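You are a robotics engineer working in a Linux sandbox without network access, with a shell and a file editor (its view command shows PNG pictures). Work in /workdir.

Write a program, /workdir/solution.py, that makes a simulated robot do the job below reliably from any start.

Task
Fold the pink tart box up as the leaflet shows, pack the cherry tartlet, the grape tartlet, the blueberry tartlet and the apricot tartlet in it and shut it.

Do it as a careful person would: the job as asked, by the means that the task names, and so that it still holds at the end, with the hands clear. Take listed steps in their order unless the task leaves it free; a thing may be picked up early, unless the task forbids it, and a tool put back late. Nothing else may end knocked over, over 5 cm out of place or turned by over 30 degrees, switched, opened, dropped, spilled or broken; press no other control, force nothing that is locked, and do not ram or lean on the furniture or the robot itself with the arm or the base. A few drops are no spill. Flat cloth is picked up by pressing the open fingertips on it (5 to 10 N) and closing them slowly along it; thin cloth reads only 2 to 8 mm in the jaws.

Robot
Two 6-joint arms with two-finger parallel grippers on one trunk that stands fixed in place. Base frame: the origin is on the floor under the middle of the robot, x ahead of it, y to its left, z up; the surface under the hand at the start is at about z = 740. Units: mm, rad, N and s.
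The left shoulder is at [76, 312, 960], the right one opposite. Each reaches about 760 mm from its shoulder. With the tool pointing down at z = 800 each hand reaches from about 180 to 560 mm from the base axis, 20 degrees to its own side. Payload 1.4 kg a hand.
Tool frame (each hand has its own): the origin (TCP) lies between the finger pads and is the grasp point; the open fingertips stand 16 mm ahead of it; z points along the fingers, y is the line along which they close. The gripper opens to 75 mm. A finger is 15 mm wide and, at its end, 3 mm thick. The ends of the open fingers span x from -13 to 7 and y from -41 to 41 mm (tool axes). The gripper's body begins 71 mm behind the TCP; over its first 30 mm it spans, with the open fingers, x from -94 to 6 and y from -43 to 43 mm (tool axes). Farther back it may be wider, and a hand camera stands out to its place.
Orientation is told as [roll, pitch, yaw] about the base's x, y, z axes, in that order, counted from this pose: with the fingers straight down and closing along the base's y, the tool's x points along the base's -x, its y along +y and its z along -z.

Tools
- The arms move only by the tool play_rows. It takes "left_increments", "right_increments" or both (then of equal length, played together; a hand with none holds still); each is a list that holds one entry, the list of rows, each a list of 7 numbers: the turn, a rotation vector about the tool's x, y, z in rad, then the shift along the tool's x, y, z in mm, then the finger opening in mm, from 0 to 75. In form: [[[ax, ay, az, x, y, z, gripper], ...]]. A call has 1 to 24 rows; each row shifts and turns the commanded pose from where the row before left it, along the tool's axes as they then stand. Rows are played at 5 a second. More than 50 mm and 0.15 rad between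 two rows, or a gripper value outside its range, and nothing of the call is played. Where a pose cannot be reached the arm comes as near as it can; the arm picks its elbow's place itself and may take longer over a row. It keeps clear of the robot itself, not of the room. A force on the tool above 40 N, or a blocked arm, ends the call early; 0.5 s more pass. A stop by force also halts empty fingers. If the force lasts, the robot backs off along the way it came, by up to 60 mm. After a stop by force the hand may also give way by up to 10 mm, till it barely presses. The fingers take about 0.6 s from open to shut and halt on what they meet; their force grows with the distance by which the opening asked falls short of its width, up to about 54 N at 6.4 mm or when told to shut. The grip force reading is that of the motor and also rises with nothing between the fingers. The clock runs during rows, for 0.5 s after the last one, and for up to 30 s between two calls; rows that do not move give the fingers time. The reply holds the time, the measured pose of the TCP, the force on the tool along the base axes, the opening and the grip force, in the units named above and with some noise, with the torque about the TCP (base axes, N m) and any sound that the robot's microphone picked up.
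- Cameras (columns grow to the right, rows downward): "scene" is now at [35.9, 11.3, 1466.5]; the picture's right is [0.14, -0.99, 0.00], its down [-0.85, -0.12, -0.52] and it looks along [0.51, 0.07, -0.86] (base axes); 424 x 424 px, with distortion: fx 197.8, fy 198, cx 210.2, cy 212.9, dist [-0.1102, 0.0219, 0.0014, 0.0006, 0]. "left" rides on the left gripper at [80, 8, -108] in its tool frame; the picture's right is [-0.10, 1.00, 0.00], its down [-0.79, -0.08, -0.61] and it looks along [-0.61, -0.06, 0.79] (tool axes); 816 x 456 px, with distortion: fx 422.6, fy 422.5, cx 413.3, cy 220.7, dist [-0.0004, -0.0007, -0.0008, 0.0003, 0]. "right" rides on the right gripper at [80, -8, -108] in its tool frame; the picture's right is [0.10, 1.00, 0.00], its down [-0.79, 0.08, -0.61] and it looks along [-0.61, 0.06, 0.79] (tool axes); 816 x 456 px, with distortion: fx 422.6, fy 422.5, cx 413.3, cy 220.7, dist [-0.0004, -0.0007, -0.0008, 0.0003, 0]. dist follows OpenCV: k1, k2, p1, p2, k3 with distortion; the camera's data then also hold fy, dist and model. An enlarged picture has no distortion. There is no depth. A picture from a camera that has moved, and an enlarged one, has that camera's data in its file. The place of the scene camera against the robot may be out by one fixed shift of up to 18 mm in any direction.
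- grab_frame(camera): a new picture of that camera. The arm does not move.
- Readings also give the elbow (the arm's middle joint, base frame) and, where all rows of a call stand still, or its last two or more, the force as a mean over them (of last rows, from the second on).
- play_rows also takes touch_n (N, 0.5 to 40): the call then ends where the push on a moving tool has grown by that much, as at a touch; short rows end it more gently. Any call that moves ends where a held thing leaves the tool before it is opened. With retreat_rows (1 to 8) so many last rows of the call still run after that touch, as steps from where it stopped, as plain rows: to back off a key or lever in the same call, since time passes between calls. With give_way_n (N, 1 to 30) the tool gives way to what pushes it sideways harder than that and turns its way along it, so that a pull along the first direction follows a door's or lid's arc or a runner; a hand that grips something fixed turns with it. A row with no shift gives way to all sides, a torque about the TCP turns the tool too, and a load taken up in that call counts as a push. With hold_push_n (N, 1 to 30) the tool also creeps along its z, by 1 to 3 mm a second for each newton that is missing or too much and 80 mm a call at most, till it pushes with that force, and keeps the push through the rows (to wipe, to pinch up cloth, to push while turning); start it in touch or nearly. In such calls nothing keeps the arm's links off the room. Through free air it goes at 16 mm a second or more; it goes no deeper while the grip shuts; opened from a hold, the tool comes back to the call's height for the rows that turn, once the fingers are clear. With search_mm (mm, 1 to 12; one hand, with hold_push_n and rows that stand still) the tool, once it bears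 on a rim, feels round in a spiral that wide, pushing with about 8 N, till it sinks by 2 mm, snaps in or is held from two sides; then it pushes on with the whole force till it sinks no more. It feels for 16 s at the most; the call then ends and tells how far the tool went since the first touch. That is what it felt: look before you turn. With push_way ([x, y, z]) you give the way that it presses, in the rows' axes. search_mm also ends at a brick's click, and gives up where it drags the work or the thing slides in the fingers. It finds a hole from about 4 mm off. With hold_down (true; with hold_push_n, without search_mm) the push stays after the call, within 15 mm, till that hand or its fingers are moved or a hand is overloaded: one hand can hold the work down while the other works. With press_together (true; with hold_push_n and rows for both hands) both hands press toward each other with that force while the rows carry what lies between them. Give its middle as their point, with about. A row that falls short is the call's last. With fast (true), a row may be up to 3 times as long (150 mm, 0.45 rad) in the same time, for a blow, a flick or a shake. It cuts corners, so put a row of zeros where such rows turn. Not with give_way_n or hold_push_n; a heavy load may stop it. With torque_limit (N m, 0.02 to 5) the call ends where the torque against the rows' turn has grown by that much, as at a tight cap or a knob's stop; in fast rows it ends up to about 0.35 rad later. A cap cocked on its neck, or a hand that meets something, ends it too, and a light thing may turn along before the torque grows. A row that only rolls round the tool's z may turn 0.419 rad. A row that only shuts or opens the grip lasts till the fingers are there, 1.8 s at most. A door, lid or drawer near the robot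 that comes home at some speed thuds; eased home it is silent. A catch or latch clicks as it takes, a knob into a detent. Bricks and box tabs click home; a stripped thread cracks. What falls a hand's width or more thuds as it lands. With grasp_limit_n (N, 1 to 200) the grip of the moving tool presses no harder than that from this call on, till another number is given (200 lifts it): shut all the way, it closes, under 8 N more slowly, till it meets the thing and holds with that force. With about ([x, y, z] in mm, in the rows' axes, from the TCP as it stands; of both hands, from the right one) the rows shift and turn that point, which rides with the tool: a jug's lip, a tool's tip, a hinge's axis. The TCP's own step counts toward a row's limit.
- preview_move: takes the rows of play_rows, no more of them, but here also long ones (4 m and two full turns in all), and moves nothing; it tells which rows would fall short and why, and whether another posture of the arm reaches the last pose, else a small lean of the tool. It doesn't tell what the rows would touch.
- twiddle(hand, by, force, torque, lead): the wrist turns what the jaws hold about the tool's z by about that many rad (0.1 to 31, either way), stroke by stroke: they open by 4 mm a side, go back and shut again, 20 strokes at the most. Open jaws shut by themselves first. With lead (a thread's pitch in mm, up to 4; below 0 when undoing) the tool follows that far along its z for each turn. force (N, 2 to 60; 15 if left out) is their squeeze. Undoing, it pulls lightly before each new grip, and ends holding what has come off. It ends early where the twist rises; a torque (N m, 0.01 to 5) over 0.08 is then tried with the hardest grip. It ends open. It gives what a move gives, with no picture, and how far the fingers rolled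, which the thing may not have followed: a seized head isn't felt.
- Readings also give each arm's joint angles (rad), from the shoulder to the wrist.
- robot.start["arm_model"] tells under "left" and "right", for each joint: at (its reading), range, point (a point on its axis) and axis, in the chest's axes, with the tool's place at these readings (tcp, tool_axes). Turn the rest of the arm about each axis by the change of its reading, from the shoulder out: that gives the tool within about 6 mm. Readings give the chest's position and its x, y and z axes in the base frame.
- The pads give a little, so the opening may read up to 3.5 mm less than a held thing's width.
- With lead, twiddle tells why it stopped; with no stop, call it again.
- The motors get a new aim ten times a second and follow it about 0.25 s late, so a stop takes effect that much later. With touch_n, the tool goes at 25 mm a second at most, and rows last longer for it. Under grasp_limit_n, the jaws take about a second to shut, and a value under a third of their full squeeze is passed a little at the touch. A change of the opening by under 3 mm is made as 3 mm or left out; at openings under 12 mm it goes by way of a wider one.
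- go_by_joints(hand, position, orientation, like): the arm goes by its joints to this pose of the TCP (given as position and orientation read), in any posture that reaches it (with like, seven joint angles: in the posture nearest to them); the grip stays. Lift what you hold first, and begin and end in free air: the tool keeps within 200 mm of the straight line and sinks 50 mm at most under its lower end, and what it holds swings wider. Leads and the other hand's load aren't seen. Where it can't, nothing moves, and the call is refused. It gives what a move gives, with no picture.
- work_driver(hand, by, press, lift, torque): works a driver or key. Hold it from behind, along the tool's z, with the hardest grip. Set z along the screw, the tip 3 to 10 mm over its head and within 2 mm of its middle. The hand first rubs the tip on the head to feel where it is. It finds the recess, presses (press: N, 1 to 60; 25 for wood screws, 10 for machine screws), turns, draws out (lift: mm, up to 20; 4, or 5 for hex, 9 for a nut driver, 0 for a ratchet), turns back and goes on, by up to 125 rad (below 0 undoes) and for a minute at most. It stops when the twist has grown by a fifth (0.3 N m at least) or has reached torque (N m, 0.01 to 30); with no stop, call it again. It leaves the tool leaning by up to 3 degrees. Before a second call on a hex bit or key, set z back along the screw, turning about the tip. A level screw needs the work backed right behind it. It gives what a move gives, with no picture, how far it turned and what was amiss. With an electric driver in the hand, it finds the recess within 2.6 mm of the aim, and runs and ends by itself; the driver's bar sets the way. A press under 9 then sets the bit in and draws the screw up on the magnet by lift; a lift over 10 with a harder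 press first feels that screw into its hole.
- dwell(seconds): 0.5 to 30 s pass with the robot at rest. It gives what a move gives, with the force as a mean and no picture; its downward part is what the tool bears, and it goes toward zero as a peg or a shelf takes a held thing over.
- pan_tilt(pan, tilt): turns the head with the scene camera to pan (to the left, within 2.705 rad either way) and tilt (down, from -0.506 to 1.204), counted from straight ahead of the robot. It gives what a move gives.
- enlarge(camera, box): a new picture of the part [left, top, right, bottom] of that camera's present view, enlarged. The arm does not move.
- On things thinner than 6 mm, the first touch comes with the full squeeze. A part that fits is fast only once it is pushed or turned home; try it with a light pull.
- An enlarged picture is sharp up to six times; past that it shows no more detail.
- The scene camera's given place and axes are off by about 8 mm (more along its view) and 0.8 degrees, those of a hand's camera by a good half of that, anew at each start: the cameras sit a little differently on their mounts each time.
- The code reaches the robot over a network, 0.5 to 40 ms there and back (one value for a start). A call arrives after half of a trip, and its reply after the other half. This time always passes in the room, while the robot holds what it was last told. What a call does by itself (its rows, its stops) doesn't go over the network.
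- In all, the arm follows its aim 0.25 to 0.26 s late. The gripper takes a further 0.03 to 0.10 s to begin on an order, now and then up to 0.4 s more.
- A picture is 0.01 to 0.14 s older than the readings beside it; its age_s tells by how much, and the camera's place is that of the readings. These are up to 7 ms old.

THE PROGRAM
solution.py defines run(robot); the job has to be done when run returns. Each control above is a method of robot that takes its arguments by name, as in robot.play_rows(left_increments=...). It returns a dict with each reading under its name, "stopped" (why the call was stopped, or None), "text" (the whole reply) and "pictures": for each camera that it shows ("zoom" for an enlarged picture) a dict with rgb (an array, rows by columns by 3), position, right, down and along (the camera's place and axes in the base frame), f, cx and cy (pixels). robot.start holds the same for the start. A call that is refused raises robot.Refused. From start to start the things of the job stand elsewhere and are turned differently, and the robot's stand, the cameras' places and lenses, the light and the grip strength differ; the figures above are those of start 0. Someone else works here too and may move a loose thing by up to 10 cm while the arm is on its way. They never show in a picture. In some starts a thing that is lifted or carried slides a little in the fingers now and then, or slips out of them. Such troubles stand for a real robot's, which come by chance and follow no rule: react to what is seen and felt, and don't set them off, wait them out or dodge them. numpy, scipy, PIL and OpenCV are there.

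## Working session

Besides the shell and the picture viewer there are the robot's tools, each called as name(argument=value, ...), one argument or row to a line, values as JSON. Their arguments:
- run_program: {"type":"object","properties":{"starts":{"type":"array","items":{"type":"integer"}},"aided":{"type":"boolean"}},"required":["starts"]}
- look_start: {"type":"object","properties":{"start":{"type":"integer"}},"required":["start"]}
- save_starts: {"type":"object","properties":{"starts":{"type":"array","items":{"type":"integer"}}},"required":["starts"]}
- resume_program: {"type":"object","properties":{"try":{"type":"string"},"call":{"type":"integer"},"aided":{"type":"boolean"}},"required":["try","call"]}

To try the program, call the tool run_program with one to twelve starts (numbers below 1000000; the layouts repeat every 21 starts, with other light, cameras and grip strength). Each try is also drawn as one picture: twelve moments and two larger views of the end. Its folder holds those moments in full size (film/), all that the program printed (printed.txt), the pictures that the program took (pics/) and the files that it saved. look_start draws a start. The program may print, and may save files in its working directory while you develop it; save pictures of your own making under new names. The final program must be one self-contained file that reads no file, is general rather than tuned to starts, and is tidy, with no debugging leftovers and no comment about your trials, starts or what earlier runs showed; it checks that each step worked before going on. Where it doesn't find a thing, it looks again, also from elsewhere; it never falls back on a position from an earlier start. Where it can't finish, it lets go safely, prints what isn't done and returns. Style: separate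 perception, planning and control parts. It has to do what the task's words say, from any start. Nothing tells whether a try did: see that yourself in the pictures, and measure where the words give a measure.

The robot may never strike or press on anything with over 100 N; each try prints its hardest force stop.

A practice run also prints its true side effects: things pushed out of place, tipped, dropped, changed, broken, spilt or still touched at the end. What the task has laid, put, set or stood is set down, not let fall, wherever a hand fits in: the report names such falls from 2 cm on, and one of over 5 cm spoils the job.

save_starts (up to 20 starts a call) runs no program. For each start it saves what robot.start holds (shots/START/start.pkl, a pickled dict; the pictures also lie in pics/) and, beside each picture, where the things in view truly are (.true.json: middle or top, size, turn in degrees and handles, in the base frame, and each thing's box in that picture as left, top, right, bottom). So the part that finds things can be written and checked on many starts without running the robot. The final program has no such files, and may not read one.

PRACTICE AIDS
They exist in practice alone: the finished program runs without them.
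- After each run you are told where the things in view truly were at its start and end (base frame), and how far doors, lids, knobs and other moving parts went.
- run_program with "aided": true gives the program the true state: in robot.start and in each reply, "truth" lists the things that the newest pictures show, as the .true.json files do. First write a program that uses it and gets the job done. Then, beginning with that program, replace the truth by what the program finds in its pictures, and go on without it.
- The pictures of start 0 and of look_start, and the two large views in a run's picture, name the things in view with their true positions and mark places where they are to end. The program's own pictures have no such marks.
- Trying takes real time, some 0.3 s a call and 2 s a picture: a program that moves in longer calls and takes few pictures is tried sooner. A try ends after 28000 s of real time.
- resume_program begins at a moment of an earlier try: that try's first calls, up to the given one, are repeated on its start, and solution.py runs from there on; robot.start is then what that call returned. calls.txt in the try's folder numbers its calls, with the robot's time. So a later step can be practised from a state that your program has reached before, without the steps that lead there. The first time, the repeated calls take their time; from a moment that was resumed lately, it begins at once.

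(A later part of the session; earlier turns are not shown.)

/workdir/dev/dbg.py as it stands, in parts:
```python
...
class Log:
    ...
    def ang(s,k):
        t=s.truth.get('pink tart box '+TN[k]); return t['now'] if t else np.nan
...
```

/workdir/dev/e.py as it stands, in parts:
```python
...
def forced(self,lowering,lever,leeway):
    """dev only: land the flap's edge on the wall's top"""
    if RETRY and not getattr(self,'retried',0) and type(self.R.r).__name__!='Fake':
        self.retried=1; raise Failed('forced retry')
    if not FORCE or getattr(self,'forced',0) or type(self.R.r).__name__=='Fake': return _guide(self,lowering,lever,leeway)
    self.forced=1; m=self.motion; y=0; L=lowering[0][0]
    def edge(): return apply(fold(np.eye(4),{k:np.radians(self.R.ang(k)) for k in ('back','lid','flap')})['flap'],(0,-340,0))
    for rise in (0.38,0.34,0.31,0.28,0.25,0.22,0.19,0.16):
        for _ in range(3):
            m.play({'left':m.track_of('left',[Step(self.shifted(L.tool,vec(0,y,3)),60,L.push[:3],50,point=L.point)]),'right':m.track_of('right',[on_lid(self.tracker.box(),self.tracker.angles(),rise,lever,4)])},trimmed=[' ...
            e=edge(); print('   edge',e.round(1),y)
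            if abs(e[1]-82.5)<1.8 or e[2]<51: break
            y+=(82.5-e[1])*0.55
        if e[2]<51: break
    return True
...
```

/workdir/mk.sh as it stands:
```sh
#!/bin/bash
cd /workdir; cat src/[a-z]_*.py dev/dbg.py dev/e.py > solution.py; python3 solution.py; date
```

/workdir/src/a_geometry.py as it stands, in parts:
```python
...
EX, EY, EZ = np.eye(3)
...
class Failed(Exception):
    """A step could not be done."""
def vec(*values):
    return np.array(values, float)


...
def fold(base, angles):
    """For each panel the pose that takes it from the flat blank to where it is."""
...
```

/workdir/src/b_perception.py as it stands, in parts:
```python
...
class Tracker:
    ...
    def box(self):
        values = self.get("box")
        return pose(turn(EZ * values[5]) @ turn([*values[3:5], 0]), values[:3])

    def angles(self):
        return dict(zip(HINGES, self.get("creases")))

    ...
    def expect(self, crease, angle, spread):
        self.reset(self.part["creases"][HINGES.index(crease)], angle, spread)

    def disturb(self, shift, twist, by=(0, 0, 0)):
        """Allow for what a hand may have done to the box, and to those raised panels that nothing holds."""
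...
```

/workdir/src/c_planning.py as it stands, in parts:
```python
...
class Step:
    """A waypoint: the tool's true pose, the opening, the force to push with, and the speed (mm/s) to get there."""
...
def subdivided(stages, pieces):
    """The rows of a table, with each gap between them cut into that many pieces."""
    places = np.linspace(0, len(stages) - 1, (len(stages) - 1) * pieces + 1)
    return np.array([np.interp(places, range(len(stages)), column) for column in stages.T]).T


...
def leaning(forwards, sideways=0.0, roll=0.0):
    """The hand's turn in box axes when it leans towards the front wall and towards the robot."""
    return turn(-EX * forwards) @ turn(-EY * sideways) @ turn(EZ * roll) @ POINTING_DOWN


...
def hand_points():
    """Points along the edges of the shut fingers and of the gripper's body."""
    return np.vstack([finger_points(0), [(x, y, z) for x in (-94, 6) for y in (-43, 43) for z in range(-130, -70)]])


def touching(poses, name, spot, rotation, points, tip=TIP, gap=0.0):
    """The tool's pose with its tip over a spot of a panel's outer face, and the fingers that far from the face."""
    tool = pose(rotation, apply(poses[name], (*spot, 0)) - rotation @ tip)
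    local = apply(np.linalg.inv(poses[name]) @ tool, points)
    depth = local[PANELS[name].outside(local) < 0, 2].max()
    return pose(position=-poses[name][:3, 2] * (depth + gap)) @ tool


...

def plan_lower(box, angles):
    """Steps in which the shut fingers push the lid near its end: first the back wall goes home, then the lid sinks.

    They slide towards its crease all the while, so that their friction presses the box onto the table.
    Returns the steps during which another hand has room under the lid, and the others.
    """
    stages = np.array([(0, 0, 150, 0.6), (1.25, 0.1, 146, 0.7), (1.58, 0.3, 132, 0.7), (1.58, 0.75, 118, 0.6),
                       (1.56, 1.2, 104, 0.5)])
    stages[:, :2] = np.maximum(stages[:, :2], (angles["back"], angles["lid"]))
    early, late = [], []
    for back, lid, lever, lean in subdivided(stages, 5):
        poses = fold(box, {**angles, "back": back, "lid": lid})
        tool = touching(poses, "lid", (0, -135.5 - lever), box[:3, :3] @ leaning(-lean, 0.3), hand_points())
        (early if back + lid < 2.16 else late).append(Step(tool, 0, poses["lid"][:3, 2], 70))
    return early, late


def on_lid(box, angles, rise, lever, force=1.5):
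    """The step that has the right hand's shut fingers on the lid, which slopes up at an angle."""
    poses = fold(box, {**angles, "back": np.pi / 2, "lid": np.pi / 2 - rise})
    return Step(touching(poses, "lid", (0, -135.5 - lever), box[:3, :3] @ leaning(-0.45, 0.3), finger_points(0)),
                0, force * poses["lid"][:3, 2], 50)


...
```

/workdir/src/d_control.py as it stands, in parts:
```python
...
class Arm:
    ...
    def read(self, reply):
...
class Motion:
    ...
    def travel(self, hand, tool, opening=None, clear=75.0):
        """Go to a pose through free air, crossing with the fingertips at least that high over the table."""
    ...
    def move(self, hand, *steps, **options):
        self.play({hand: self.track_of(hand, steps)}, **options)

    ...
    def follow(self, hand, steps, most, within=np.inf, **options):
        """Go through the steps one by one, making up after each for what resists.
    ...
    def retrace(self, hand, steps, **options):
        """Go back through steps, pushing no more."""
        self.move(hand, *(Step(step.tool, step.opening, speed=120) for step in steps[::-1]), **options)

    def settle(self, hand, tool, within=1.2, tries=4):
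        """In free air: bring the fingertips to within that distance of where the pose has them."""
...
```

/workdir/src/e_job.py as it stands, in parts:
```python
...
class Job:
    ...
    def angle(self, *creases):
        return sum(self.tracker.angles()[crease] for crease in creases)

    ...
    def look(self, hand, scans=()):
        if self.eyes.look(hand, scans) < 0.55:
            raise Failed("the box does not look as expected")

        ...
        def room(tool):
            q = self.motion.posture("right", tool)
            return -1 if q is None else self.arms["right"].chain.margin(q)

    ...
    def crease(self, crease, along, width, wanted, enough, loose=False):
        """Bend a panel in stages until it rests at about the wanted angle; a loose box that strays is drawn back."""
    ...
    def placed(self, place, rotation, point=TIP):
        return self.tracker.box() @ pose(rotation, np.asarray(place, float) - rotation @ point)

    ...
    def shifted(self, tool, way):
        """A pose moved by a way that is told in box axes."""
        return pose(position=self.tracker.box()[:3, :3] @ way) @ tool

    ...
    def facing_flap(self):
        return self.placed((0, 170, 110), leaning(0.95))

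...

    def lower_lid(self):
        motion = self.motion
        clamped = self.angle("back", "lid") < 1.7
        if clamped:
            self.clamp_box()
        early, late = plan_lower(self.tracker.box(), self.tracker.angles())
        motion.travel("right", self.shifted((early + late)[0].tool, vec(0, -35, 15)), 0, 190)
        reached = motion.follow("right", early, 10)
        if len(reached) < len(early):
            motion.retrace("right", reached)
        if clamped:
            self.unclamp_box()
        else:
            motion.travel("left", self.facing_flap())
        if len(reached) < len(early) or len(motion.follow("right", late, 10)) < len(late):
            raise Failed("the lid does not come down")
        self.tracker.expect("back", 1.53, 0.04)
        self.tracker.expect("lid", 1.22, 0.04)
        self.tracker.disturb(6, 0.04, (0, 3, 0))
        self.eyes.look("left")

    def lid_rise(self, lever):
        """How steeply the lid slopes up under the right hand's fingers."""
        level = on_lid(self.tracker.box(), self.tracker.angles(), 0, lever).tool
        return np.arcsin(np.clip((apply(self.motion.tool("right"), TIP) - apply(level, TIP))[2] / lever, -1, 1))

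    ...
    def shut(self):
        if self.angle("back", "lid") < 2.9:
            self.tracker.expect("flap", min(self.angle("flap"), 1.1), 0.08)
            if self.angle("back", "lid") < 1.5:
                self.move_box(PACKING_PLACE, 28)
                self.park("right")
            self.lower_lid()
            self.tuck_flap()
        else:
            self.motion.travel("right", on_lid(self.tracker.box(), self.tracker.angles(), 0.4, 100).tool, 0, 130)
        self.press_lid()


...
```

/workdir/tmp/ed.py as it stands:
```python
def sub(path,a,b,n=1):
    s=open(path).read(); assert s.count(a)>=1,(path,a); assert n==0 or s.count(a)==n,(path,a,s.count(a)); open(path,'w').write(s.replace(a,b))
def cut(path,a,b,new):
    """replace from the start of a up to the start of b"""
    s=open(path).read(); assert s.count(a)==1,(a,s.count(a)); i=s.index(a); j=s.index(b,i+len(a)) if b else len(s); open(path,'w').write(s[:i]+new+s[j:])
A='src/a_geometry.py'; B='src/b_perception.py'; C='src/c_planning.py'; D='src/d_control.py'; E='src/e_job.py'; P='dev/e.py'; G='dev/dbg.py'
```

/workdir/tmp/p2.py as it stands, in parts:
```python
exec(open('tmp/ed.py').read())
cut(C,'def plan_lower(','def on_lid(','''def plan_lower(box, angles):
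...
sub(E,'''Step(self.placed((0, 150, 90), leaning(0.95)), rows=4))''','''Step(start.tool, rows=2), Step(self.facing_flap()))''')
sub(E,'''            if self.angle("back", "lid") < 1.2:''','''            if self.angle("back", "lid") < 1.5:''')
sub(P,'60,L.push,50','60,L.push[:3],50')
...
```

resume_program(
  try="092_start185",
  call=585,
  aided=true,
)

```text
start 185: the program ran to its end; ended at 1100 s after 101 calls; force stops 0; side effects: none; picture: runs/095_start185/film.png
truly, at the start (base frame, mm): pink tart box middle [460.0, -191.0, 742.0], turned 180.0 degrees; cherry tartlet middle [458.0, 164.0, 762.0], turned 94.0 degrees; pink tart box inside top [460.0, -193.0, 743.0], turned 180.0 degrees; grape tartlet middle [452.0, 249.0, 762.0], turned 117.0 degrees; blueberry tartlet middle [358.0, 157.0, 762.0], turned 140.0 degrees; apricot tartlet middle [352.0, 242.0, 762.0], turned 163.0 degrees; pastry board middle [405.0, 203.0, 746.0], turned 94.0 degrees; pink tart box right front ear middle [354.0, -79.0, 741.0], turned to 0.0 degrees (shut 90.0, open 0.0); pink tart box right side middle [354.0, -191.0, 742.0], turned to -0.0 degrees (shut 90.0, open 0.0); pink tart box front wall middle [460.0, -80.0, 741.0], turned to 0.0 degrees (shut 90.0, open 0.0); pink tart box wall top middle [460.0, -52.0, 741.0], turned to -0.0 degrees (shut 90.0, open 0.0); pink tart box inner wall middle [460.0, -25.0, 741.0], turned to -0.0 degrees (shut 90.0, open 0.0); pink tart box right back ear middle [354.0, -302.0, 742.0], turned to -0.0 degrees (shut 90.0, open 0.0); pink tart box back wall middle [460.0, -303.0, 742.0], turned to -0.0 degrees (shut 90.0, open 0.0); pink tart box left front ear middle [566.0, -79.0, 741.0], turned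 to 0.0 degrees (shut 90.0, open 0.0); pink tart box left side middle [566.0, -192.0, 742.0], turned to -0.0 degrees (shut 90.0, open 0.0)
truly, at the end (base frame, mm): pink tart box middle [384.0, -78.0, 741.0], turned 173.0 degrees; cherry tartlet middle [416.0, -53.0, 753.0], turned 21.0 degrees; pink tart box inside top [383.0, -80.0, 743.0], turned 173.0 degrees; grape tartlet middle [355.0, -48.0, 753.0], turned 79.0 degrees; blueberry tartlet middle [349.0, -113.0, 753.0], turned 59.0 degrees; apricot tartlet middle [415.0, -120.0, 753.0], turned 126.0 degrees; pink tart box lid flap middle [362.0, -251.0, 933.0], turned to 63.7 degrees (shut 90.0, open 0.0); pink tart box right lid wing middle [291.0, -210.0, 852.0], turned to 93.4 degrees (shut 90.0, open 0.0); pink tart box lid middle [364.0, -235.0, 842.0], turned to 38.9 degrees (shut 90.0, open 0.0); pink tart box left lid wing middle [442.0, -228.0, 852.0], turned to 90.8 degrees (shut 90.0, open 0.0); pastry board middle [405.0, 203.0, 746.0], turned 94.0 degrees; pink tart box right back ear middle [320.0, -156.0, 766.0], turned to 85.8 degrees (shut 90.0, open 0.0); pink tart box back wall middle [370.0, -185.0, 754.0], turned to 29.8 degrees (shut 90.0, open 0.0); pink tart box left back ear middle [426.0, -168.0, 765.0], turned to 87.5 degrees (shut 90.0, open 0.0); pink tart box right side middle [303.0, -68.0, 766.0], turned to 90.5 degrees (shut 90.0, open 0.0)
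truly, parts that move: pink tart box right front ear turns from 90 (shut) to 0 (open) degrees: 0 at the start, 0 to 0 on the way, 0 at the end; pink tart box right side turns from 90 (shut) to 0 (open) degrees: -0 at the start, -0 to 90.5 on the way, 90.5 at the end; pink tart box front wall turns from 90 (shut) to 0 (open) degrees: 0 at the start, 0 to 89.4 on the way, 89.4 at the end; pink tart box wall top turns from 90 (shut) to 0 (open) degrees: -0 at the start, -0 to 90.7 on the way, 90.7 at the end; pink tart box inner wall turns from 90 (shut) to 0 (open) degrees: -0 at the start, -0 to 88.5 on the way, 88.5 at the end; pink tart box right back ear turns from 90 (shut) to 0 (open) degrees: -0 at the start, -0 to 93 on the way, 85.8 at the end; pink tart box back wall turns from 90 (shut) to 0 (open) degrees: -0 at the start, -0 to 90.5 on the way, 29.8 at the end; pink tart box left front ear turns from 90 (shut) to 0 (open) degrees: 0 at the start, 0 to 0 on the way, 0 at the end
```

```bash
cd /workdir; awk '/tuck_flap/{q=1} q' $(ls -d runs/09*_start185 | tail -1)/out.txt | grep -v follow_both | cut -c1-150
```

```text
#617 tuck_flap r[1 2 96] e[1 -1 2] F[-3 -2 0] g0/38 | (383,-132,1)y0 lid=65 
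#618 tuck_flap l[-32 136 65][29 137 64] e[-1 -0 -5] F[5 -2 -0] g60/0 | 
  look#619 l 0.93 99 err(4,8,0) FBE=86/90
  look#639 l 0.76 92c err(3,7,0) flap=103/95! FBE=86/90
Trying to shut the lid: forced retry.
#640 get_clear l[-27 85 141][48 85 143] e[12 2 6] F[0 -0 -2] g75/0 | (385,-136,1)y0 flap=50 
#642 get_clear r[4 1 167][3 19 176] e[4 2 -0] F[-0 -1 -3] g20/0 | back=75 lid=57 
#645 travel r[-160 -291 197][-160 -311 197] e[0 0 3] F[3 -2 1] g20/0 | (376,-135,1)y-8 NBE=86 FBE=86 back=26 lid=38 flap=64 
  look#646 h 0.83 385c err(4,8,1) back=25/26 lid=40/38 flap=100/64! score
  look#648 l 0.99 216 err(4,8,1) flap=59/64
#649 clamp_box l[-67 40 37][-93 40 37] e[1 -0 2] F[-2 3 2] g26/0 | 
#654 clamp_box l[-82 40 35] e[-0 0 0] F[-0 0 3] g2/29 | (374,-135,1)y-8 
#656 lower_lid r[0 -193 161] e[0 4 4] F[3 -3 -0] g0/42 | 
#657 lower_lid r[2 -173 172] e[2 -2 0] F[3 -3 1] g0/42 | 
#658 lower_lid r[0 -144 182] e[0 -2 -0] F[4 -2 1] g0/42 | NBE=87 lid=40 
#659 lower_lid r[1 -114 187] e[1 -1 -1] F[3 -2 0] g0/42 | lid=45 
#660 lower_lid r[-1 -81 189] e[-1 1 -1] F[4 -4 1] g0/42 | NBE=88 lid=50 
#661 lower_lid r[-2 -54 181] e[-2 -2 -4] F[-1 -2 3] g0/43 | back=60 lid=54 
#662 lower_lid r[-1 -41 182] e[-1 -0 2] F[4 -2 -0] g0/43 | back=63 lid=55 
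#663 lower_lid r[-1 -31 172] e[-1 -0 -2] F[-0 -1 3] g0/42 | lid=59 
#664 lower_lid r[1 -25 170] e[1 -5 2] F[-2 -5 6] g0/42 | (375,-134,1)y-7 NBE=89 back=65 
#665 unclamp_box l[-80 42 34] e[1 2 -0] F[-4 2 -1] g2/28 | (377,-132,2)y-7 NBE=92 
#667 unclamp_box l[4 170 118][4 182 102] e[4 6 0] F[-6 0 1] g20/0 | (377,-132,1)y-7 NBE=92 FBE=95 back=67 FW=90 
#668 lower_lid r[6 -6 167] e[6 6 6] F[-0 -3 6] g0/43 | (381,-116,1)y-7 
#669 lower_lid r[4 -0 156] e[4 3 3] F[1 -2 5] g0/42 | (381,-104,1)y-7 FBE=96 lid=58 
#670 lower_lid r[2 -5 149] e[2 -1 -1] F[1 -1 3] g0/42 | NBE=91 back=68 
#671 lower_lid r[-1 -5 145] e[-1 -1 -2] F[-4 -2 3] g0/42 | (382,-104,1)y-7 NBE=88 FBE=97 
#672 lower_lid r[-1 -5 145] e[-1 0 1] F[-0 -2 4] g0/42 | FBE=98 
#673 lower_lid r[-0 -4 143] e[-0 2 2] F[-4 -3 6] g0/42 | FBE=99 back=69 
#674 lower_lid r[2 -5 140] e[2 2 2] F[-5 -4 4] g0/43 | NBE=90 FBE=101 FW=89 
#675 lower_lid r[5 -1 131] e[5 1 2] F[-1 -4 9] g0/43 | (384,-94,1)y-6 back=70 
#676 lower_lid r[7 5 126] e[7 2 6] F[-1 -4 9] g0/43 | (387,-86,1)y-6 NBE=91 FBE=103 
#677 lower_lid r[7 5 120] e[7 -1 10] F[-4 -7 14] g0/42 | FBE=106 back=72 FW=88 
Trying to shut the lid: the lid does not come down.
#678 get_clear l[8 169 204][8 192 171] e[4 4 -3] F[-0 -1 -2] g40/0 | FS=92 FBE=108 back=75 NW=94 FW=93 
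#680 get_clear r[12 -3 190][12 14 200] e[5 -0 4] F[1 1 -2] g20/0 | (383,-78,1)y-7 NBE=88 FBE=89 back=60 lid=53 FW=91 
#683 travel r[-113 -308 197][-110 -328 197] e[2 1 3] F[3 -1 2] g20/0 | (384,-78,1)y-7 NBE=86 FBE=88 back=30 lid=39 
  look#684 h 0.94 442c err(3,8,1) back=30/30 lid=39/39 score
Trying to shut the lid: the right arm cannot reach [306. -59. 830.].
  look#685 h 0.94 446 err(3,7,1) back=30/30 lid=39/39 score
Trying to shut the lid: the right arm cannot reach [306. -59. 830.].
  look#686 h 0.94 446 err(3,7,0) back=30/30 lid=39/39 score
FAILED it did not work in four tries ['exp:2618', 'carry_out:1661']
END 686 1092.7 (384,-78,1)y-7 NS=90 NBE=86 FBE=88 back=30 lid=39 flap=64 NW=93 FW=91 
```

```bash
cd /workdir && sed -n '/    def hold(/,/    def press_side/p;/    def move_box/,/^$/p;/    def press_rim/,/^$/p' src/e_job.py; sed -n '/^def touching/,/^$/p;/^def hand_points/,/^$/p' src/c_planning.py
```

```text
    def move_box(self, goal, within):
        """Move the box by one of its raised side walls."""
        motion = self.motion
        for attempt in range(4):
            if self.is_near(goal, within * (1 if attempt < 2 else 2)):
                return
            self.park("left")
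            box, there = self.tracker.box(), pose(position=(*goal, TABLE))
            self.grip_side("near side" if box[0, 3] > 370 else "far side", np.pi / 2, 10)
            tool = there @ np.linalg.inv(box) @ motion.aim("right")
            motion.move("right", Step(tool, speed=60))
            motion.settle("right", tool, 2)
            self.leave_side()
            way, twist = (there - box)[:2, 3], -self.tracker.get("box")[5]
            self.tracker.disturb(3 + 0.1 * np.linalg.norm(way), 0.04 + 0.2 * abs(twist), (*way, twist))
            motion.travel("right", self.at(*VIEWS["right"][0]), WIDEST)
            self.look("right")
        raise Failed("the box could not be moved into reach")

    def hold(self, hand, place, rotation):
        """Press the card onto the table with shut fingers."""
        above, down = (self.placed((*place, z), rotation) for z in (16, 3))
        self.motion.travel(hand, above, 0)
        self.motion.move(hand, Step(down, speed=30), Step(down, push=-20 * EZ, rows=4))

    def let_go(self, hand):
        tool = self.motion.tool(hand)
        self.motion.move(hand, Step(pose(position=EZ * 3) @ tool, rows=3), Step(pose(position=EZ * 75) @ tool))

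    def press_side(self, side, rotation):
    def press_rim(self):
        """Press the rim down with both fingertips, so that the tabs go home."""
        motion = self.motion
        for attempt in range(3):
            if attempt:
                motion.travel("right", self.placed((0, 83, 75), leaning(0)), 45)
                motion.move("right", Step(self.placed((0, 83, 25), leaning(0)), speed=60))
                self.seat_tabs("right")
            motion.travel("right", self.at((0, 80, 106), -EZ, -EY, TIP * EZ), WIDEST)
            self.look("right")
            above, down = (self.at((0, 80, z), -EZ, -EY, TIP * EZ) for z in (62, 52))
            motion.move("right", Step(above, speed=70))
            motion.settle("right", above)
            for force in (10, 20, 28):
                motion.move("right", Step(down, push=-force * EZ, rows=4))
                if motion.clicks and force > 10:
                    break
            self.let_go("right")
            if motion.clicks:
                return
        print("The front wall's tabs were not heard to click.")

def hand_points():
    """Points along the edges of the shut fingers and of the gripper's body."""
    return np.vstack([finger_points(0), [(x, y, z) for x in (-94, 6) for y in (-43, 43) for z in range(-130, -70)]])

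def touching(poses, name, spot, rotation, points, tip=TIP, gap=0.0):
    """The tool's pose with its tip over a spot of a panel's outer face, and the fingers that far from the face."""
    tool = pose(rotation, apply(poses[name], (*spot, 0)) - rotation @ tip)
    local = apply(np.linalg.inv(poses[name]) @ tool, points)
    depth = local[PANELS[name].outside(local) < 0, 2].max()
    return pose(position=-poses[name][:3, 2] * (depth + gap)) @ tool
```

```bash
cd /workdir && cat > tmp/p3.py <<'E'
exec(open('tmp/ed.py').read())
cut(C,'def plan_lower(','def on_lid(','''def plan_lower(box, angles, creased):
    """Steps in which the shut fingers push the lid: first the back wall goes home, then the lid sinks.

    They slide towards its crease all the while, so that their friction presses the box onto the table.
    A lid that is creased already would give way before the wall: there they begin close to the crease.
    """
    if creased:
        stages = [(0, 0, 16, 1.0), (1.25, 0, 20, 0.9), (1.58, 0.8, 28, 0.7), (1.58, 1.05, 55, 0.6)]
    else:
        stages = [(0, 0, 150, 0.6), (1.25, 0.1, 146, 0.7), (1.58, 0.3, 132, 0.7), (1.58, 0.75, 118, 0.6)]
    stages = np.array([*stages, (1.56, 1.2, 104, 0.5)])
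    stages[:, :2] = np.maximum(stages[:, :2], (angles["back"], angles["lid"]))
    steps = []
    for back, lid, lever, lean in subdivided(stages, 5):
        poses = fold(box, {**angles, "back": back, "lid": lid})
        steps.append(Step(touching(poses, "lid", (0, -135.5 - lever), box[:3, :3] @ leaning(-lean, 0.3), hand_points()),
                          0, poses["lid"][:3, 2], 70))
    return steps


''')
cut(E,'    def lower_lid(self):','    def lid_rise(','''    def brace_box(self):
        """Press on the front wall's top with the left fingertips, from where a lowered lid leaves them room."""
        self.motion.travel("left", self.facing_flap(), 0)
        self.look("left")
        above, down = (self.placed((0, 83, z), leaning(1.05)) for z in (64, 51))
        self.motion.move("left", Step(above, speed=80))
        self.motion.settle("left", above)
        self.motion.move("left", Step(down, push=-10 * EZ, rows=4))

    def unbrace_box(self):
        tool = self.motion.tool("left")
        self.motion.move("left", Step(self.shifted(tool, 6 * EZ), rows=3), Step(self.shifted(tool, vec(0, 50, 15))),
                         Step(self.facing_flap()))

    def lower_lid(self):
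        motion, creased = self.motion, self.angle("lid") > 0.3
        take, leave, held = (self.brace_box, self.unbrace_box, 18) if creased else (self.clamp_box, self.unclamp_box, 14)
        take()
        steps = plan_lower(self.tracker.box(), self.tracker.angles(), creased)
        motion.travel("right", self.shifted(steps[0].tool, vec(0, -35, 0)), 0, 190)
        reached = motion.follow("right", steps[:held], 10)
        if len(reached) < held:
            motion.retrace("right", steps[:len(reached) + 1])
        leave()
        if len(reached) < held or len(motion.follow("right", steps[held:], 10)) < len(steps[held:]):
            raise Failed("the lid does not come down")
        self.tracker.expect("back", 1.53, 0.04)
        self.tracker.expect("lid", 1.22, 0.04)
        self.tracker.disturb(6, 0.04, (0, 3, 0))
        self.eyes.look("left")

''')
sub(E,'''            if self.angle("back", "lid") < 1.5:''','''            if self.angle("back", "lid") < 1.2:''')
E
python3 tmp/p3.py; ./mk.sh; sed -n '/^def subdivided/,/^$/p' src/*.py
```

```text
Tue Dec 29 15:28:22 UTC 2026
def subdivided(stages, pieces):
    """The rows of a table, with each gap between them cut into that many pieces."""
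    places = np.linspace(0, len(stages) - 1, (len(stages) - 1) * pieces + 1)
    return np.array([np.interp(places, range(len(stages)), column) for column in stages.T]).T
```

resume_program(
  try="092_start185",
  call=585,
  aided=true,
)

```text
start 185: the program ran to its end; ended at 1315 s after 305 calls; force stops 0; side effects: none; picture: runs/096_start185/film.png
truly, at the start (base frame, mm): pink tart box middle [460.0, -191.0, 742.0], turned 180.0 degrees; cherry tartlet middle [458.0, 164.0, 762.0], turned 94.0 degrees; pink tart box inside top [460.0, -193.0, 743.0], turned 180.0 degrees; grape tartlet middle [452.0, 249.0, 762.0], turned 117.0 degrees; blueberry tartlet middle [358.0, 157.0, 762.0], turned 140.0 degrees; apricot tartlet middle [352.0, 242.0, 762.0], turned 163.0 degrees; pastry board middle [405.0, 203.0, 746.0], turned 94.0 degrees; pink tart box right front ear middle [354.0, -79.0, 741.0], turned to 0.0 degrees (shut 90.0, open 0.0); pink tart box right side middle [354.0, -191.0, 742.0], turned to -0.0 degrees (shut 90.0, open 0.0); pink tart box front wall middle [460.0, -80.0, 741.0], turned to 0.0 degrees (shut 90.0, open 0.0); pink tart box wall top middle [460.0, -52.0, 741.0], turned to -0.0 degrees (shut 90.0, open 0.0); pink tart box inner wall middle [460.0, -25.0, 741.0], turned to -0.0 degrees (shut 90.0, open 0.0); pink tart box right back ear middle [354.0, -302.0, 742.0], turned to -0.0 degrees (shut 90.0, open 0.0); pink tart box back wall middle [460.0, -303.0, 742.0], turned to -0.0 degrees (shut 90.0, open 0.0); pink tart box left front ear middle [566.0, -79.0, 741.0], turned to 0.0 degrees (shut 90.0, open 0.0); pink tart box left side middle [566.0, -192.0, 742.0], turned to -0.0 degrees (shut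 90.0, open 0.0)
truly, at the end (base frame, mm): pink tart box middle [386.0, -118.0, 741.0], turned 176.0 degrees; cherry tartlet middle [415.0, -92.0, 753.0], turned 24.0 degrees; pink tart box inside top [386.0, -119.0, 743.0], turned 176.0 degrees; grape tartlet middle [355.0, -89.0, 753.0], turned 82.0 degrees; blueberry tartlet middle [352.0, -153.0, 753.0], turned 61.0 degrees; apricot tartlet middle [417.0, -161.0, 753.0], turned 129.0 degrees; pink tart box lid flap middle [362.0, -412.0, 790.0], turned to 83.7 degrees (shut 90.0, open 0.0); pink tart box right lid wing middle [294.0, -327.0, 776.0], turned to 95.0 degrees (shut 90.0, open 0.0); pink tart box lid middle [369.0, -333.0, 757.0], turned to 7.6 degrees (shut 90.0, open 0.0); pink tart box left lid wing middle [446.0, -339.0, 776.0], turned to 88.7 degrees (shut 90.0, open 0.0); pink tart box right back ear middle [325.0, -199.0, 766.0], turned to 85.7 degrees (shut 90.0, open 0.0); pink tart box back wall middle [377.0, -229.0, 742.0], turned to 2.0 degrees (shut 90.0, open 0.0); pastry board middle [405.0, 203.0, 746.0], turned 94.0 degrees; pink tart box left back ear middle [433.0, -207.0, 766.0], turned to 85.6 degrees (shut 90.0, open 0.0); pink tart box right side middle [304.0, -111.0, 766.0], turned to 90.1 degrees (shut 90.0, open 0.0); pink tart box left side middle [467.0, -124.0, 766.0], turned to 89.4 degrees (shut 90.0, open 0.0)
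truly, parts that move: pink tart box right front ear turns from 90 (shut) to 0 (open) degrees: 0 at the start, 0 to 0 on the way, 0 at the end; pink tart box right side turns from 90 (shut) to 0 (open) degrees: -0 at the start, -0 to 90.5 on the way, 90.1 at the end; pink tart box front wall turns from 90 (shut) to 0 (open) degrees: 0 at the start, 0 to 90.5 on the way, 89.4 at the end; pink tart box wall top turns from 90 (shut) to 0 (open) degrees: -0 at the start, -0 to 90.9 on the way, 90.9 at the end; pink tart box inner wall turns from 90 (shut) to 0 (open) degrees: -0 at the start, -0 to 88.5 on the way, 88.3 at the end; pink tart box right back ear turns from 90 (shut) to 0 (open) degrees: -0 at the start, -0 to 91.5 on the way, 85.7 at the end; pink tart box back wall turns from 90 (shut) to 0 (open) degrees: -0 at the start, -0 to 90.5 on the way, 2 at the end; pink tart box left front ear turns from 90 (shut) to 0 (open) degrees: 0 at the start, 0 to 0 on the way, 0 at the end
```

```bash
cd /workdir; awk '/forced retry/{q=1} q' $(ls -d runs/09*_start185 | tail -1)/out.txt | grep -v follow_both | cut -c1-150 | head -120
```

```text
Trying to shut the lid: forced retry.
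#638 get_clear l[-33 87 137][42 89 137] e[8 8 -2] F[-0 -0 -1] g75/0 | (386,-134,1)y1 lid=67 flap=53 
#640 get_clear r[7 -10 180][7 8 189] e[6 -2 3] F[0 -0 -1] g20/0 | back=74 lid=52 flap=56 
#642 travel l[-159 517 196][-160 592 197] e[-0 -1 2] F[3 2 1] g75/0 | NBE=89 
#643 travel r[-155 -295 197][-155 -315 197] e[2 -1 2] F[4 -1 2] g20/0 | (376,-135,1)y-6 NBE=86 FBE=86 back=34 lid=36 flap=64 
  look#644 h 0.83 386c err(5,7,0) back=33/34 lid=37/36 flap=98/64! score
  look#646 l 0.94 120 err(4,7,0) 
#647 brace_box l[-4 82 65] e[-4 -1 1] F[-4 2 2] g0/42 | 
#652 brace_box l[-0 84 51] e[-0 1 0] F[-5 3 12] g0/43 | front=90 
#653 travel r[4 -179 42] e[4 -8 -1] F[-1 -3 2] g0/43 | back=-0 lid=10 flap=136 
#654 lower_lid r[-4 -134 45] e[-4 2 2] F[1 -4 -4] g0/42 | back=3 lid=17 
#655 lower_lid r[2 -128 53] e[2 2 3] F[2 -3 -3] g0/42 | 
#656 lower_lid r[1 -124 55] e[1 -0 -1] F[2 -3 -2] g0/42 | 
#657 lower_lid r[2 -117 61] e[2 -1 -0] F[4 -3 -3] g0/42 | 
#658 lower_lid r[-0 -108 64] e[-0 0 -1] F[3 -2 -3] g0/43 | 
#659 lower_lid r[0 -100 67] e[0 -1 -1] F[2 -3 -3] g0/42 | 
#660 lower_lid r[1 -94 71] e[1 -1 1] F[2 -3 -2] g0/42 | 
#661 lower_lid r[1 -86 72] e[1 1 1] F[2 -2 -2] g0/43 | 
#662 lower_lid r[-1 -80 72] e[-1 1 0] F[4 -1 -2] g0/42 | 
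#663 lower_lid r[3 -74 74] e[3 -0 1] F[0 -1 -2] g0/42 | 
#664 lower_lid r[-1 -70 71] e[-1 -2 -0] F[3 -2 -2] g0/42 | 
#665 lower_lid r[3 -62 75] e[3 1 1] F[-0 -1 -3] g0/42 | 
#666 lower_lid r[-2 -58 76] e[-2 -1 -1] F[2 -1 -2] g0/42 | 
#667 lower_lid r[-4 -52 76] e[-4 -1 -2] F[-0 -1 -3] g0/42 | 
#668 lower_lid r[3 -45 81] e[3 1 2] F[-0 -1 -3] g0/42 | 
#669 lower_lid r[5 -39 82] e[5 0 2] F[-3 -0 0] g0/42 | (376,-135,1)y-7 
#670 lower_lid r[-3 -31 81] e[-3 -1 -2] F[1 -1 -3] g0/42 | 
#671 lower_lid r[1 -19 86] e[1 2 0] F[1 0 -3] g0/43 | 
#672 unbrace_box l[7 174 110] e[7 4 0] F[0 -0 -2] g0/42 | front=89 
#673 lower_lid r[-1 -12 88] e[-1 -0 -0] F[-0 0 -3] g0/42 | 
#674 lower_lid r[1 -2 89] e[1 -1 -1] F[-4 -1 0] g0/42 | 
#675 lower_lid r[1 8 92] e[1 -0 0] F[-1 -1 -3] g0/42 | 
  look#676 l 0.39 37c err(4,10,1) back=88/3! lid=70/17! flap=63/136!
#677 tuck_flap r[1 6 101] e[1 3 7] F[-1 -1 -2] g0/43 | 
#678 tuck_flap r[-1 -1 92] e[-1 -4 -3] F[-4 0 -1] g0/42 | 
#679 tuck_flap r[-1 2 94] e[-1 -1 -1] F[0 -1 -3] g0/43 | 
#680 tuck_flap l[-32 137 61][28 137 60] e[-2 2 -6] F[5 -1 -2] g60/0 | 
  look#681 l 0.67 69c err(3,8,1) back=88/3! lid=65/17! flap=64/136!
  look#698 l 0.56 66c err(3,8,0) back=88/3! lid=68/17! flap=103/136!
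#699 forced l[-28 79 61][32 80 62] e[2 1 -3] F[-1 1 -2] g60/0 r[-5 4 84] e[-5 -2 -6] F[-1 -1 2] g0/42 | 
   edge [   0.  -251.7   77.8] 0
#700 forced l[23 268 60][-37 268 61] e[-7 6 -3] F[1 -0 -1] g60/0 r[-5 5 84] e[-5 -1 -7] F[-1 -1 3] g0/43 | 
   edge [   0.  -251.7   77.8] 183.82582752193647
#701 forced l[19 448 66][-42 448 68] e[-12 2 3] F[-4 -2 1] g60/0 r[-6 5 83] e[-6 -1 -7] F[-1 -0 1] g0/42 | 
   edge [   0.  -251.7   77.8] 367.65165504387295
Trying to shut the lid: the left arm cannot reach [443. 507. 817.].
#702 get_clear l[31 455 149][-44 455 145] e[5 7 0] F[4 2 1] g75/0 | 
#704 get_clear r[1 -0 165][0 18 173] e[6 4 6] F[0 -1 -1] g20/0 | 
#707 travel r[-119 -306 197][-117 -326 197] e[1 0 3] F[4 -1 1] g20/0 | flap=69 
  look#708 h 0.90 364 err(4,8,0) back=4/3 lid=17/17 flap=95/69! score
  look#710 l 0.99 192 err(4,7,0) flap=64/69
#711 clamp_box l[-67 41 35][-94 41 35] e[1 1 0] F[-3 3 1] g26/0 | 
#713 clamp_box l[-76 39 36] e[6 -1 2] F[-1 2 10] g2/29 | (380,-135,1)y-6 
#715 lower_lid r[1 -280 38] e[1 3 1] F[2 -4 -3] g0/42 | lid=18 
#716 lower_lid r[1 -265 90] e[1 0 3] F[-0 -1 -2] g0/42 | lid=23 
#717 lower_lid r[-2 -235 129] e[-2 1 -0] F[1 -3 -1] g0/42 | lid=28 
#718 lower_lid r[-1 -198 165] e[-1 -0 3] F[2 -3 -1] g0/43 | lid=34 
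#719 lower_lid r[2 -156 182] e[2 0 -2] F[2 -4 1] g0/42 | lid=40 
#720 lower_lid r[2 -111 194] e[2 0 1] F[3 -2 1] g0/42 | NBE=87 lid=47 
#721 lower_lid r[-1 -98 192] e[-1 -0 -0] F[3 -3 1] g0/42 | lid=49 
#722 lower_lid r[2 -85 190] e[2 0 1] F[5 -3 1] g0/42 | lid=51 
#723 lower_lid r[-1 -72 185] e[-1 0 -2] F[4 -2 1] g0/42 | back=55 lid=53 
#724 lower_lid r[0 -60 178] e[0 0 -4] F[1 -0 2] g0/43 | back=58 lid=55 
#725 lower_lid r[1 -50 178] e[1 -1 1] F[4 -3 1] g0/42 | back=60 lid=56 
#726 lower_lid r[-1 -38 172] e[-1 1 1] F[-0 -0 2] g0/42 | NBE=88 back=62 lid=59 
#727 lower_lid r[-0 -32 167] e[-0 -2 3] F[0 -3 6] g0/42 | lid=61 
#728 lower_lid r[5 -24 165] e[5 -3 9] F[-5 -9 11] g0/42 | (385,-132,1)y-4 NBE=92 back=64 FW=89 
#729 retrace r[-2 -282 35] e[-2 1 -2] F[-2 2 1] g0/42 | NBE=86 lid=27 
#730 unclamp_box l[-75 37 37] e[-1 -1 1] F[-3 4 3] g2/27 | 
#732 unclamp_box l[5 169 117][5 181 101] e[5 5 -1] F[-6 0 1] g20/0 | back=14 
Trying to shut the lid: the lid does not come down.
#733 get_clear l[11 168 205][12 191 172] e[7 4 -1] F[-1 -1 -2] g40/0 | 
#735 get_clear r[3 -280 121][3 -296 110] e[4 -3 1] F[1 -1 -1] g20/0 | 
  look#739 h 0.95 408 err(4,7,0) back=15/14 lid=27/27 score
  look#741 l 1.00 116 err(4,7,0) 
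#742 brace_box l[-3 83 66] e[-3 -0 2] F[-5 3 2] g0/38 | 
#747 brace_box l[2 83 51] e[2 0 0] F[-4 3 13] g0/39 | front=90 
#748 travel r[4 -201 19] e[4 1 18] F[-2 3 9] g0/42 | (385,-133,1)y-4 back=-0 lid=-0 flap=115 
#749 lower_lid r[3 -167 7] e[3 0 6] F[2 -4 -1] g0/42 | (385,-132,1)y-4 flap=166 
#750 lower_lid r[-1 -148 28] e[-1 5 1] F[2 -4 -2] g0/42 | back=1 lid=7 
#751 lower_lid r[1 -135 45] e[1 2 -0] F[4 -2 -2] g0/42 | 
#752 lower_lid r[-1 -128 55] e[-1 -1 -0] F[2 -2 -2] g0/42 | 
#753 lower_lid r[-0 -115 63] e[-0 0 -0] F[2 -2 -3] g0/42 | 
#754 lower_lid r[-0 -102 68] e[-0 1 0] F[1 -1 -2] g0/42 | 
#755 lower_lid r[2 -97 71] e[2 -1 1] F[3 -3 -2] g0/43 | 
#756 lower_lid r[0 -90 72] e[0 -1 -1] F[3 -2 -2] g0/42 | 
#757 lower_lid r[-0 -84 73] e[-0 -2 -0] F[4 -2 -2] g0/43 | 
#758 lower_lid r[0 -74 72] e[0 1 -0] F[4 -2 -1] g0/42 | 
#759 lower_lid r[-2 -68 71] e[-2 -0 -1] F[3 -1 -3] g0/42 | 
#760 lower_lid r[3 -63 75] e[3 -1 1] F[0 0 -3] g0/43 | 
#761 lower_lid r[-1 -57 76] e[-1 0 -0] F[3 0 -1] g0/42 | 
#762 lower_lid r[-2 -51 77] e[-2 0 -1] F[2 -0 -3] g0/42 | 
#763 lower_lid r[3 -45 81] e[3 1 2] F[1 -2 -2] g0/42 | 
#764 lower_lid r[2 -39 79] e[2 1 -1] F[0 -0 -3] g0/42 | 
#765 lower_lid r[-3 -31 81] e[-3 -1 -2] F[0 -1 -3] g0/42 | 
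#766 lower_lid r[-1 -19 86] e[-1 2 0] F[0 -0 -3] g0/42 | 
#767 unbrace_box l[2 169 107] e[2 -1 -3] F[-0 -1 -3] g0/38 | front=89 
#768 lower_lid r[-0 -12 87] e[-0 -0 -1] F[-0 -0 -3] g0/42 | 
#769 lower_lid r[0 -1 90] e[0 0 -0] F[0 -1 -3] g0/42 | 
#770 lower_lid r[1 8 94] e[1 -0 2] F[-3 -1 0] g0/42 | 
  look#771 l 0.39 46c err(4,10,0) back=88/1! lid=70/7! flap=68/166!
#772 tuck_flap r[-3 3 91] e[-3 -0 -3] F[-2 -0 -2] g0/42 | 
#773 tuck_flap r[1 1 94] e[1 -3 -0] F[-1 1 -2] g0/43 | 
#774 tuck_flap r[-1 2 95] e[-1 -2 1] F[4 0 -0] g0/42 | 
#775 tuck_flap l[26 134 56][-34 134 58] e[-4 0 -7] F[4 -2 -3] g60/0 | 
  look#776 l 0.65 72c err(3,7,0) back=89/1! lid=67/7! flap=68/166!
  look#795 l 0.69 74c err(5,8,0) back=90/1! lid=66/7! flap=103/166!
#796 guide_flap l[27 79 52][-32 79 52] e[-3 1 -9] F[5 -4 -2] g60/0 r[-11 8 73] e[-11 2 -15] F[-1 -2 1] g0/42 | (385,-130,1)y-4 
slope 0.191 True
#797 tuck_flap r[-10 7 61] e[-10 -4 -12] F[1 -1 2] g0/43 | 
#798 tuck_flap l[-30 143 64][30 144 63] e[0 5 -8] F[4 -2 -2] g60/0 | (385,-122,1)y-4 
  look#799 l 0.69 76c err(4,8,0) back=90/2! lid=76/7! flap=64/166! score
#800 tuck_flap r[1 2 92] e[1 -1 -2] F[1 -0 -3] g0/43 | 
#801 tuck_flap r[-3 4 94] e[-3 0 -0] F[4 1 -2] g0/42 | 
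#802 tuck_flap r[5 2 97] e[5 -1 2] F[-3 -2 1] g0/43 | 
#803 tuck_flap r[-4 2 92] e[-4 -1 -2] F[2 -0 0] g0/42 | 
#804 tuck_flap r[-1 4 94] e[-1 0 -0] F[-1 0 -1] g0/42 | 
#805 tuck_flap l[27 141 59][-32 140 60] e[-3 5 -7] F[4 -2 -0] g60/0 | 
  look#806 l 0.75 82c err(4,8,0) back=90/2! lid=77/7! flap=56/166! score
  look#828 l 0.69 72c err(4,8,0) back=90/2! lid=66/7! flap=103/166!
```

```bash
cd /workdir && for r in runs/09[02]_*; do grep -A1 "lower_lid" $r/out.txt | grep "look#" | tail -1 | cut -c1-60; done; python3 - <<'E'
exec(open('tmp/ed.py').read())
sub(E,'''        motion.travel("right", self.shifted(steps[0].tool, vec(0, -35, 0)), 0, 190)
''','''        motion.travel("right", self.shifted(steps[0].tool, vec(0, -120 if creased else -35, 0)), 0, 190)
''')
sub(P,'''    self.forced=1; m=self.motion''','''    if self.R.ang('back')<60: raise SystemExit('lost')
    self.forced=1; m=self.motion''')
E
./mk.sh
```

```text
  look#680 l 0.70 58c err(-3,-5,-1) 
  look#598 l 0.78 69c err(1,-4,-0) 
  look#634 l 0.80 60c err(6,-1,0) 
  look#826 l 0.96 51 err(-1,-2,-2) lid=71/67
  look#638 l 0.82 71c err(4,4,0) 
  look#738 l 0.50 29c err(-20,-76,3) back=88/65! lid=70/59! 
  look#715 l 0.76 60c err(-2,-5,-0) 
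  look#601 l 0.79 68c err(14,10,1) 
  look#711 l 0.79 69c err(5,-3,-1) 
  look#654 l 0.94 50 err(13,7,0) 
  look#634 l 0.85 71c err(3,-4,-0) NBE=86/90
  look#631 l 0.79 68c err(6,5,-0) 
  look#687 l 0.86 72c err(2,-2,-1) back=86/90 lid=70/66
  look#616 l 0.85 76c err(5,8,0) 
  look#626 l 0.82 63c err(4,-2,-1) 
  look#671 l 0.80 74c err(3,2,0) 
  look#655 l 0.81 66c err(-2,6,1) 
  look#637 l 0.80 64c err(-1,3,1) 
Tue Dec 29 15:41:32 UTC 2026
```

resume_program(
  try="092_start185",
  call=585,
  aided=true,
)

```text
start 185: the program ran to its end; ended at 1138 s after 151 calls; force stops 0; side effects: none; picture: runs/097_start185/film.png
truly, at the start (base frame, mm): pink tart box middle [460.0, -191.0, 742.0], turned 180.0 degrees; cherry tartlet middle [458.0, 164.0, 762.0], turned 94.0 degrees; pink tart box inside top [460.0, -193.0, 743.0], turned 180.0 degrees; grape tartlet middle [452.0, 249.0, 762.0], turned 117.0 degrees; blueberry tartlet middle [358.0, 157.0, 762.0], turned 140.0 degrees; apricot tartlet middle [352.0, 242.0, 762.0], turned 163.0 degrees; pastry board middle [405.0, 203.0, 746.0], turned 94.0 degrees; pink tart box right front ear middle [354.0, -79.0, 741.0], turned to 0.0 degrees (shut 90.0, open 0.0); pink tart box right side middle [354.0, -191.0, 742.0], turned to -0.0 degrees (shut 90.0, open 0.0); pink tart box front wall middle [460.0, -80.0, 741.0], turned to 0.0 degrees (shut 90.0, open 0.0); pink tart box wall top middle [460.0, -52.0, 741.0], turned to -0.0 degrees (shut 90.0, open 0.0); pink tart box inner wall middle [460.0, -25.0, 741.0], turned to -0.0 degrees (shut 90.0, open 0.0); pink tart box right back ear middle [354.0, -302.0, 742.0], turned to -0.0 degrees (shut 90.0, open 0.0); pink tart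 box back wall middle [460.0, -303.0, 742.0], turned to -0.0 degrees (shut 90.0, open 0.0); pink tart box left front ear middle [566.0, -79.0, 741.0], turned to 0.0 degrees (shut 90.0, open 0.0); pink tart box left side middle [566.0, -192.0, 742.0], turned to -0.0 degrees (shut 90.0, open 0.0)
truly, at the end (base frame, mm): pink tart box middle [381.0, -137.0, 741.0], turned 174.0 degrees; pink tart box right back ear middle [318.0, -214.0, 766.0], turned to 89.5 degrees (shut 90.0, open 0.0); pink tart box back wall middle [371.0, -224.0, 766.0], turned to 87.6 degrees (shut 90.0, open 0.0); pastry board middle [405.0, 203.0, 746.0], turned 94.0 degrees; pink tart box right lid wing middle [305.0, -133.0, 768.0], turned to 94.6 degrees (shut 90.0, open 0.0); pink tart box right side middle [300.0, -128.0, 766.0], turned to 90.3 degrees (shut 90.0, open 0.0); pink tart box lid middle [380.0, -144.0, 787.0], turned to 94.7 degrees (shut 90.0, open 0.0); pink tart box left lid wing middle [457.0, -150.0, 768.0], turned to 90.3 degrees (shut 90.0, open 0.0); pink tart box left side middle [462.0, -146.0, 766.0], turned to 89.6 degrees (shut 90.0, open 0.0); pink tart box wall top middle [390.0, -54.0, 790.0], turned to 90.8 degrees (shut 90.0, open 0.0); pink tart box lid flap middle [389.0, -62.0, 764.0], turned to 85.0 degrees (shut 90.0, open 0.0)
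truly, parts that move: pink tart box right front ear turns from 90 (shut) to 0 (open) degrees: 0 at the start, 0 to 0 on the way, 0 at the end; pink tart box right side turns from 90 (shut) to 0 (open) degrees: -0 at the start, -0 to 90.5 on the way, 90.3 at the end; pink tart box front wall turns from 90 (shut) to 0 (open) degrees: 0 at the start, 0 to 90.5 on the way, 89.4 at the end; pink tart box wall top turns from 90 (shut) to 0 (open) degrees: -0 at the start, -0 to 90.8 on the way, 90.8 at the end; pink tart box inner wall turns from 90 (shut) to 0 (open) degrees: -0 at the start, -0 to 88.5 on the way, 88.4 at the end; pink tart box right back ear turns from 90 (shut) to 0 (open) degrees: -0 at the start, -0 to 90 on the way, 89.5 at the end; pink tart box back wall turns from 90 (shut) to 0 (open) degrees: -0 at the start, -0 to 90.5 on the way, 87.6 at the end; pink tart box left front ear turns from 90 (shut) to 0 (open) degrees: 0 at the start, 0 to 0 on the way, 0 at the end
```

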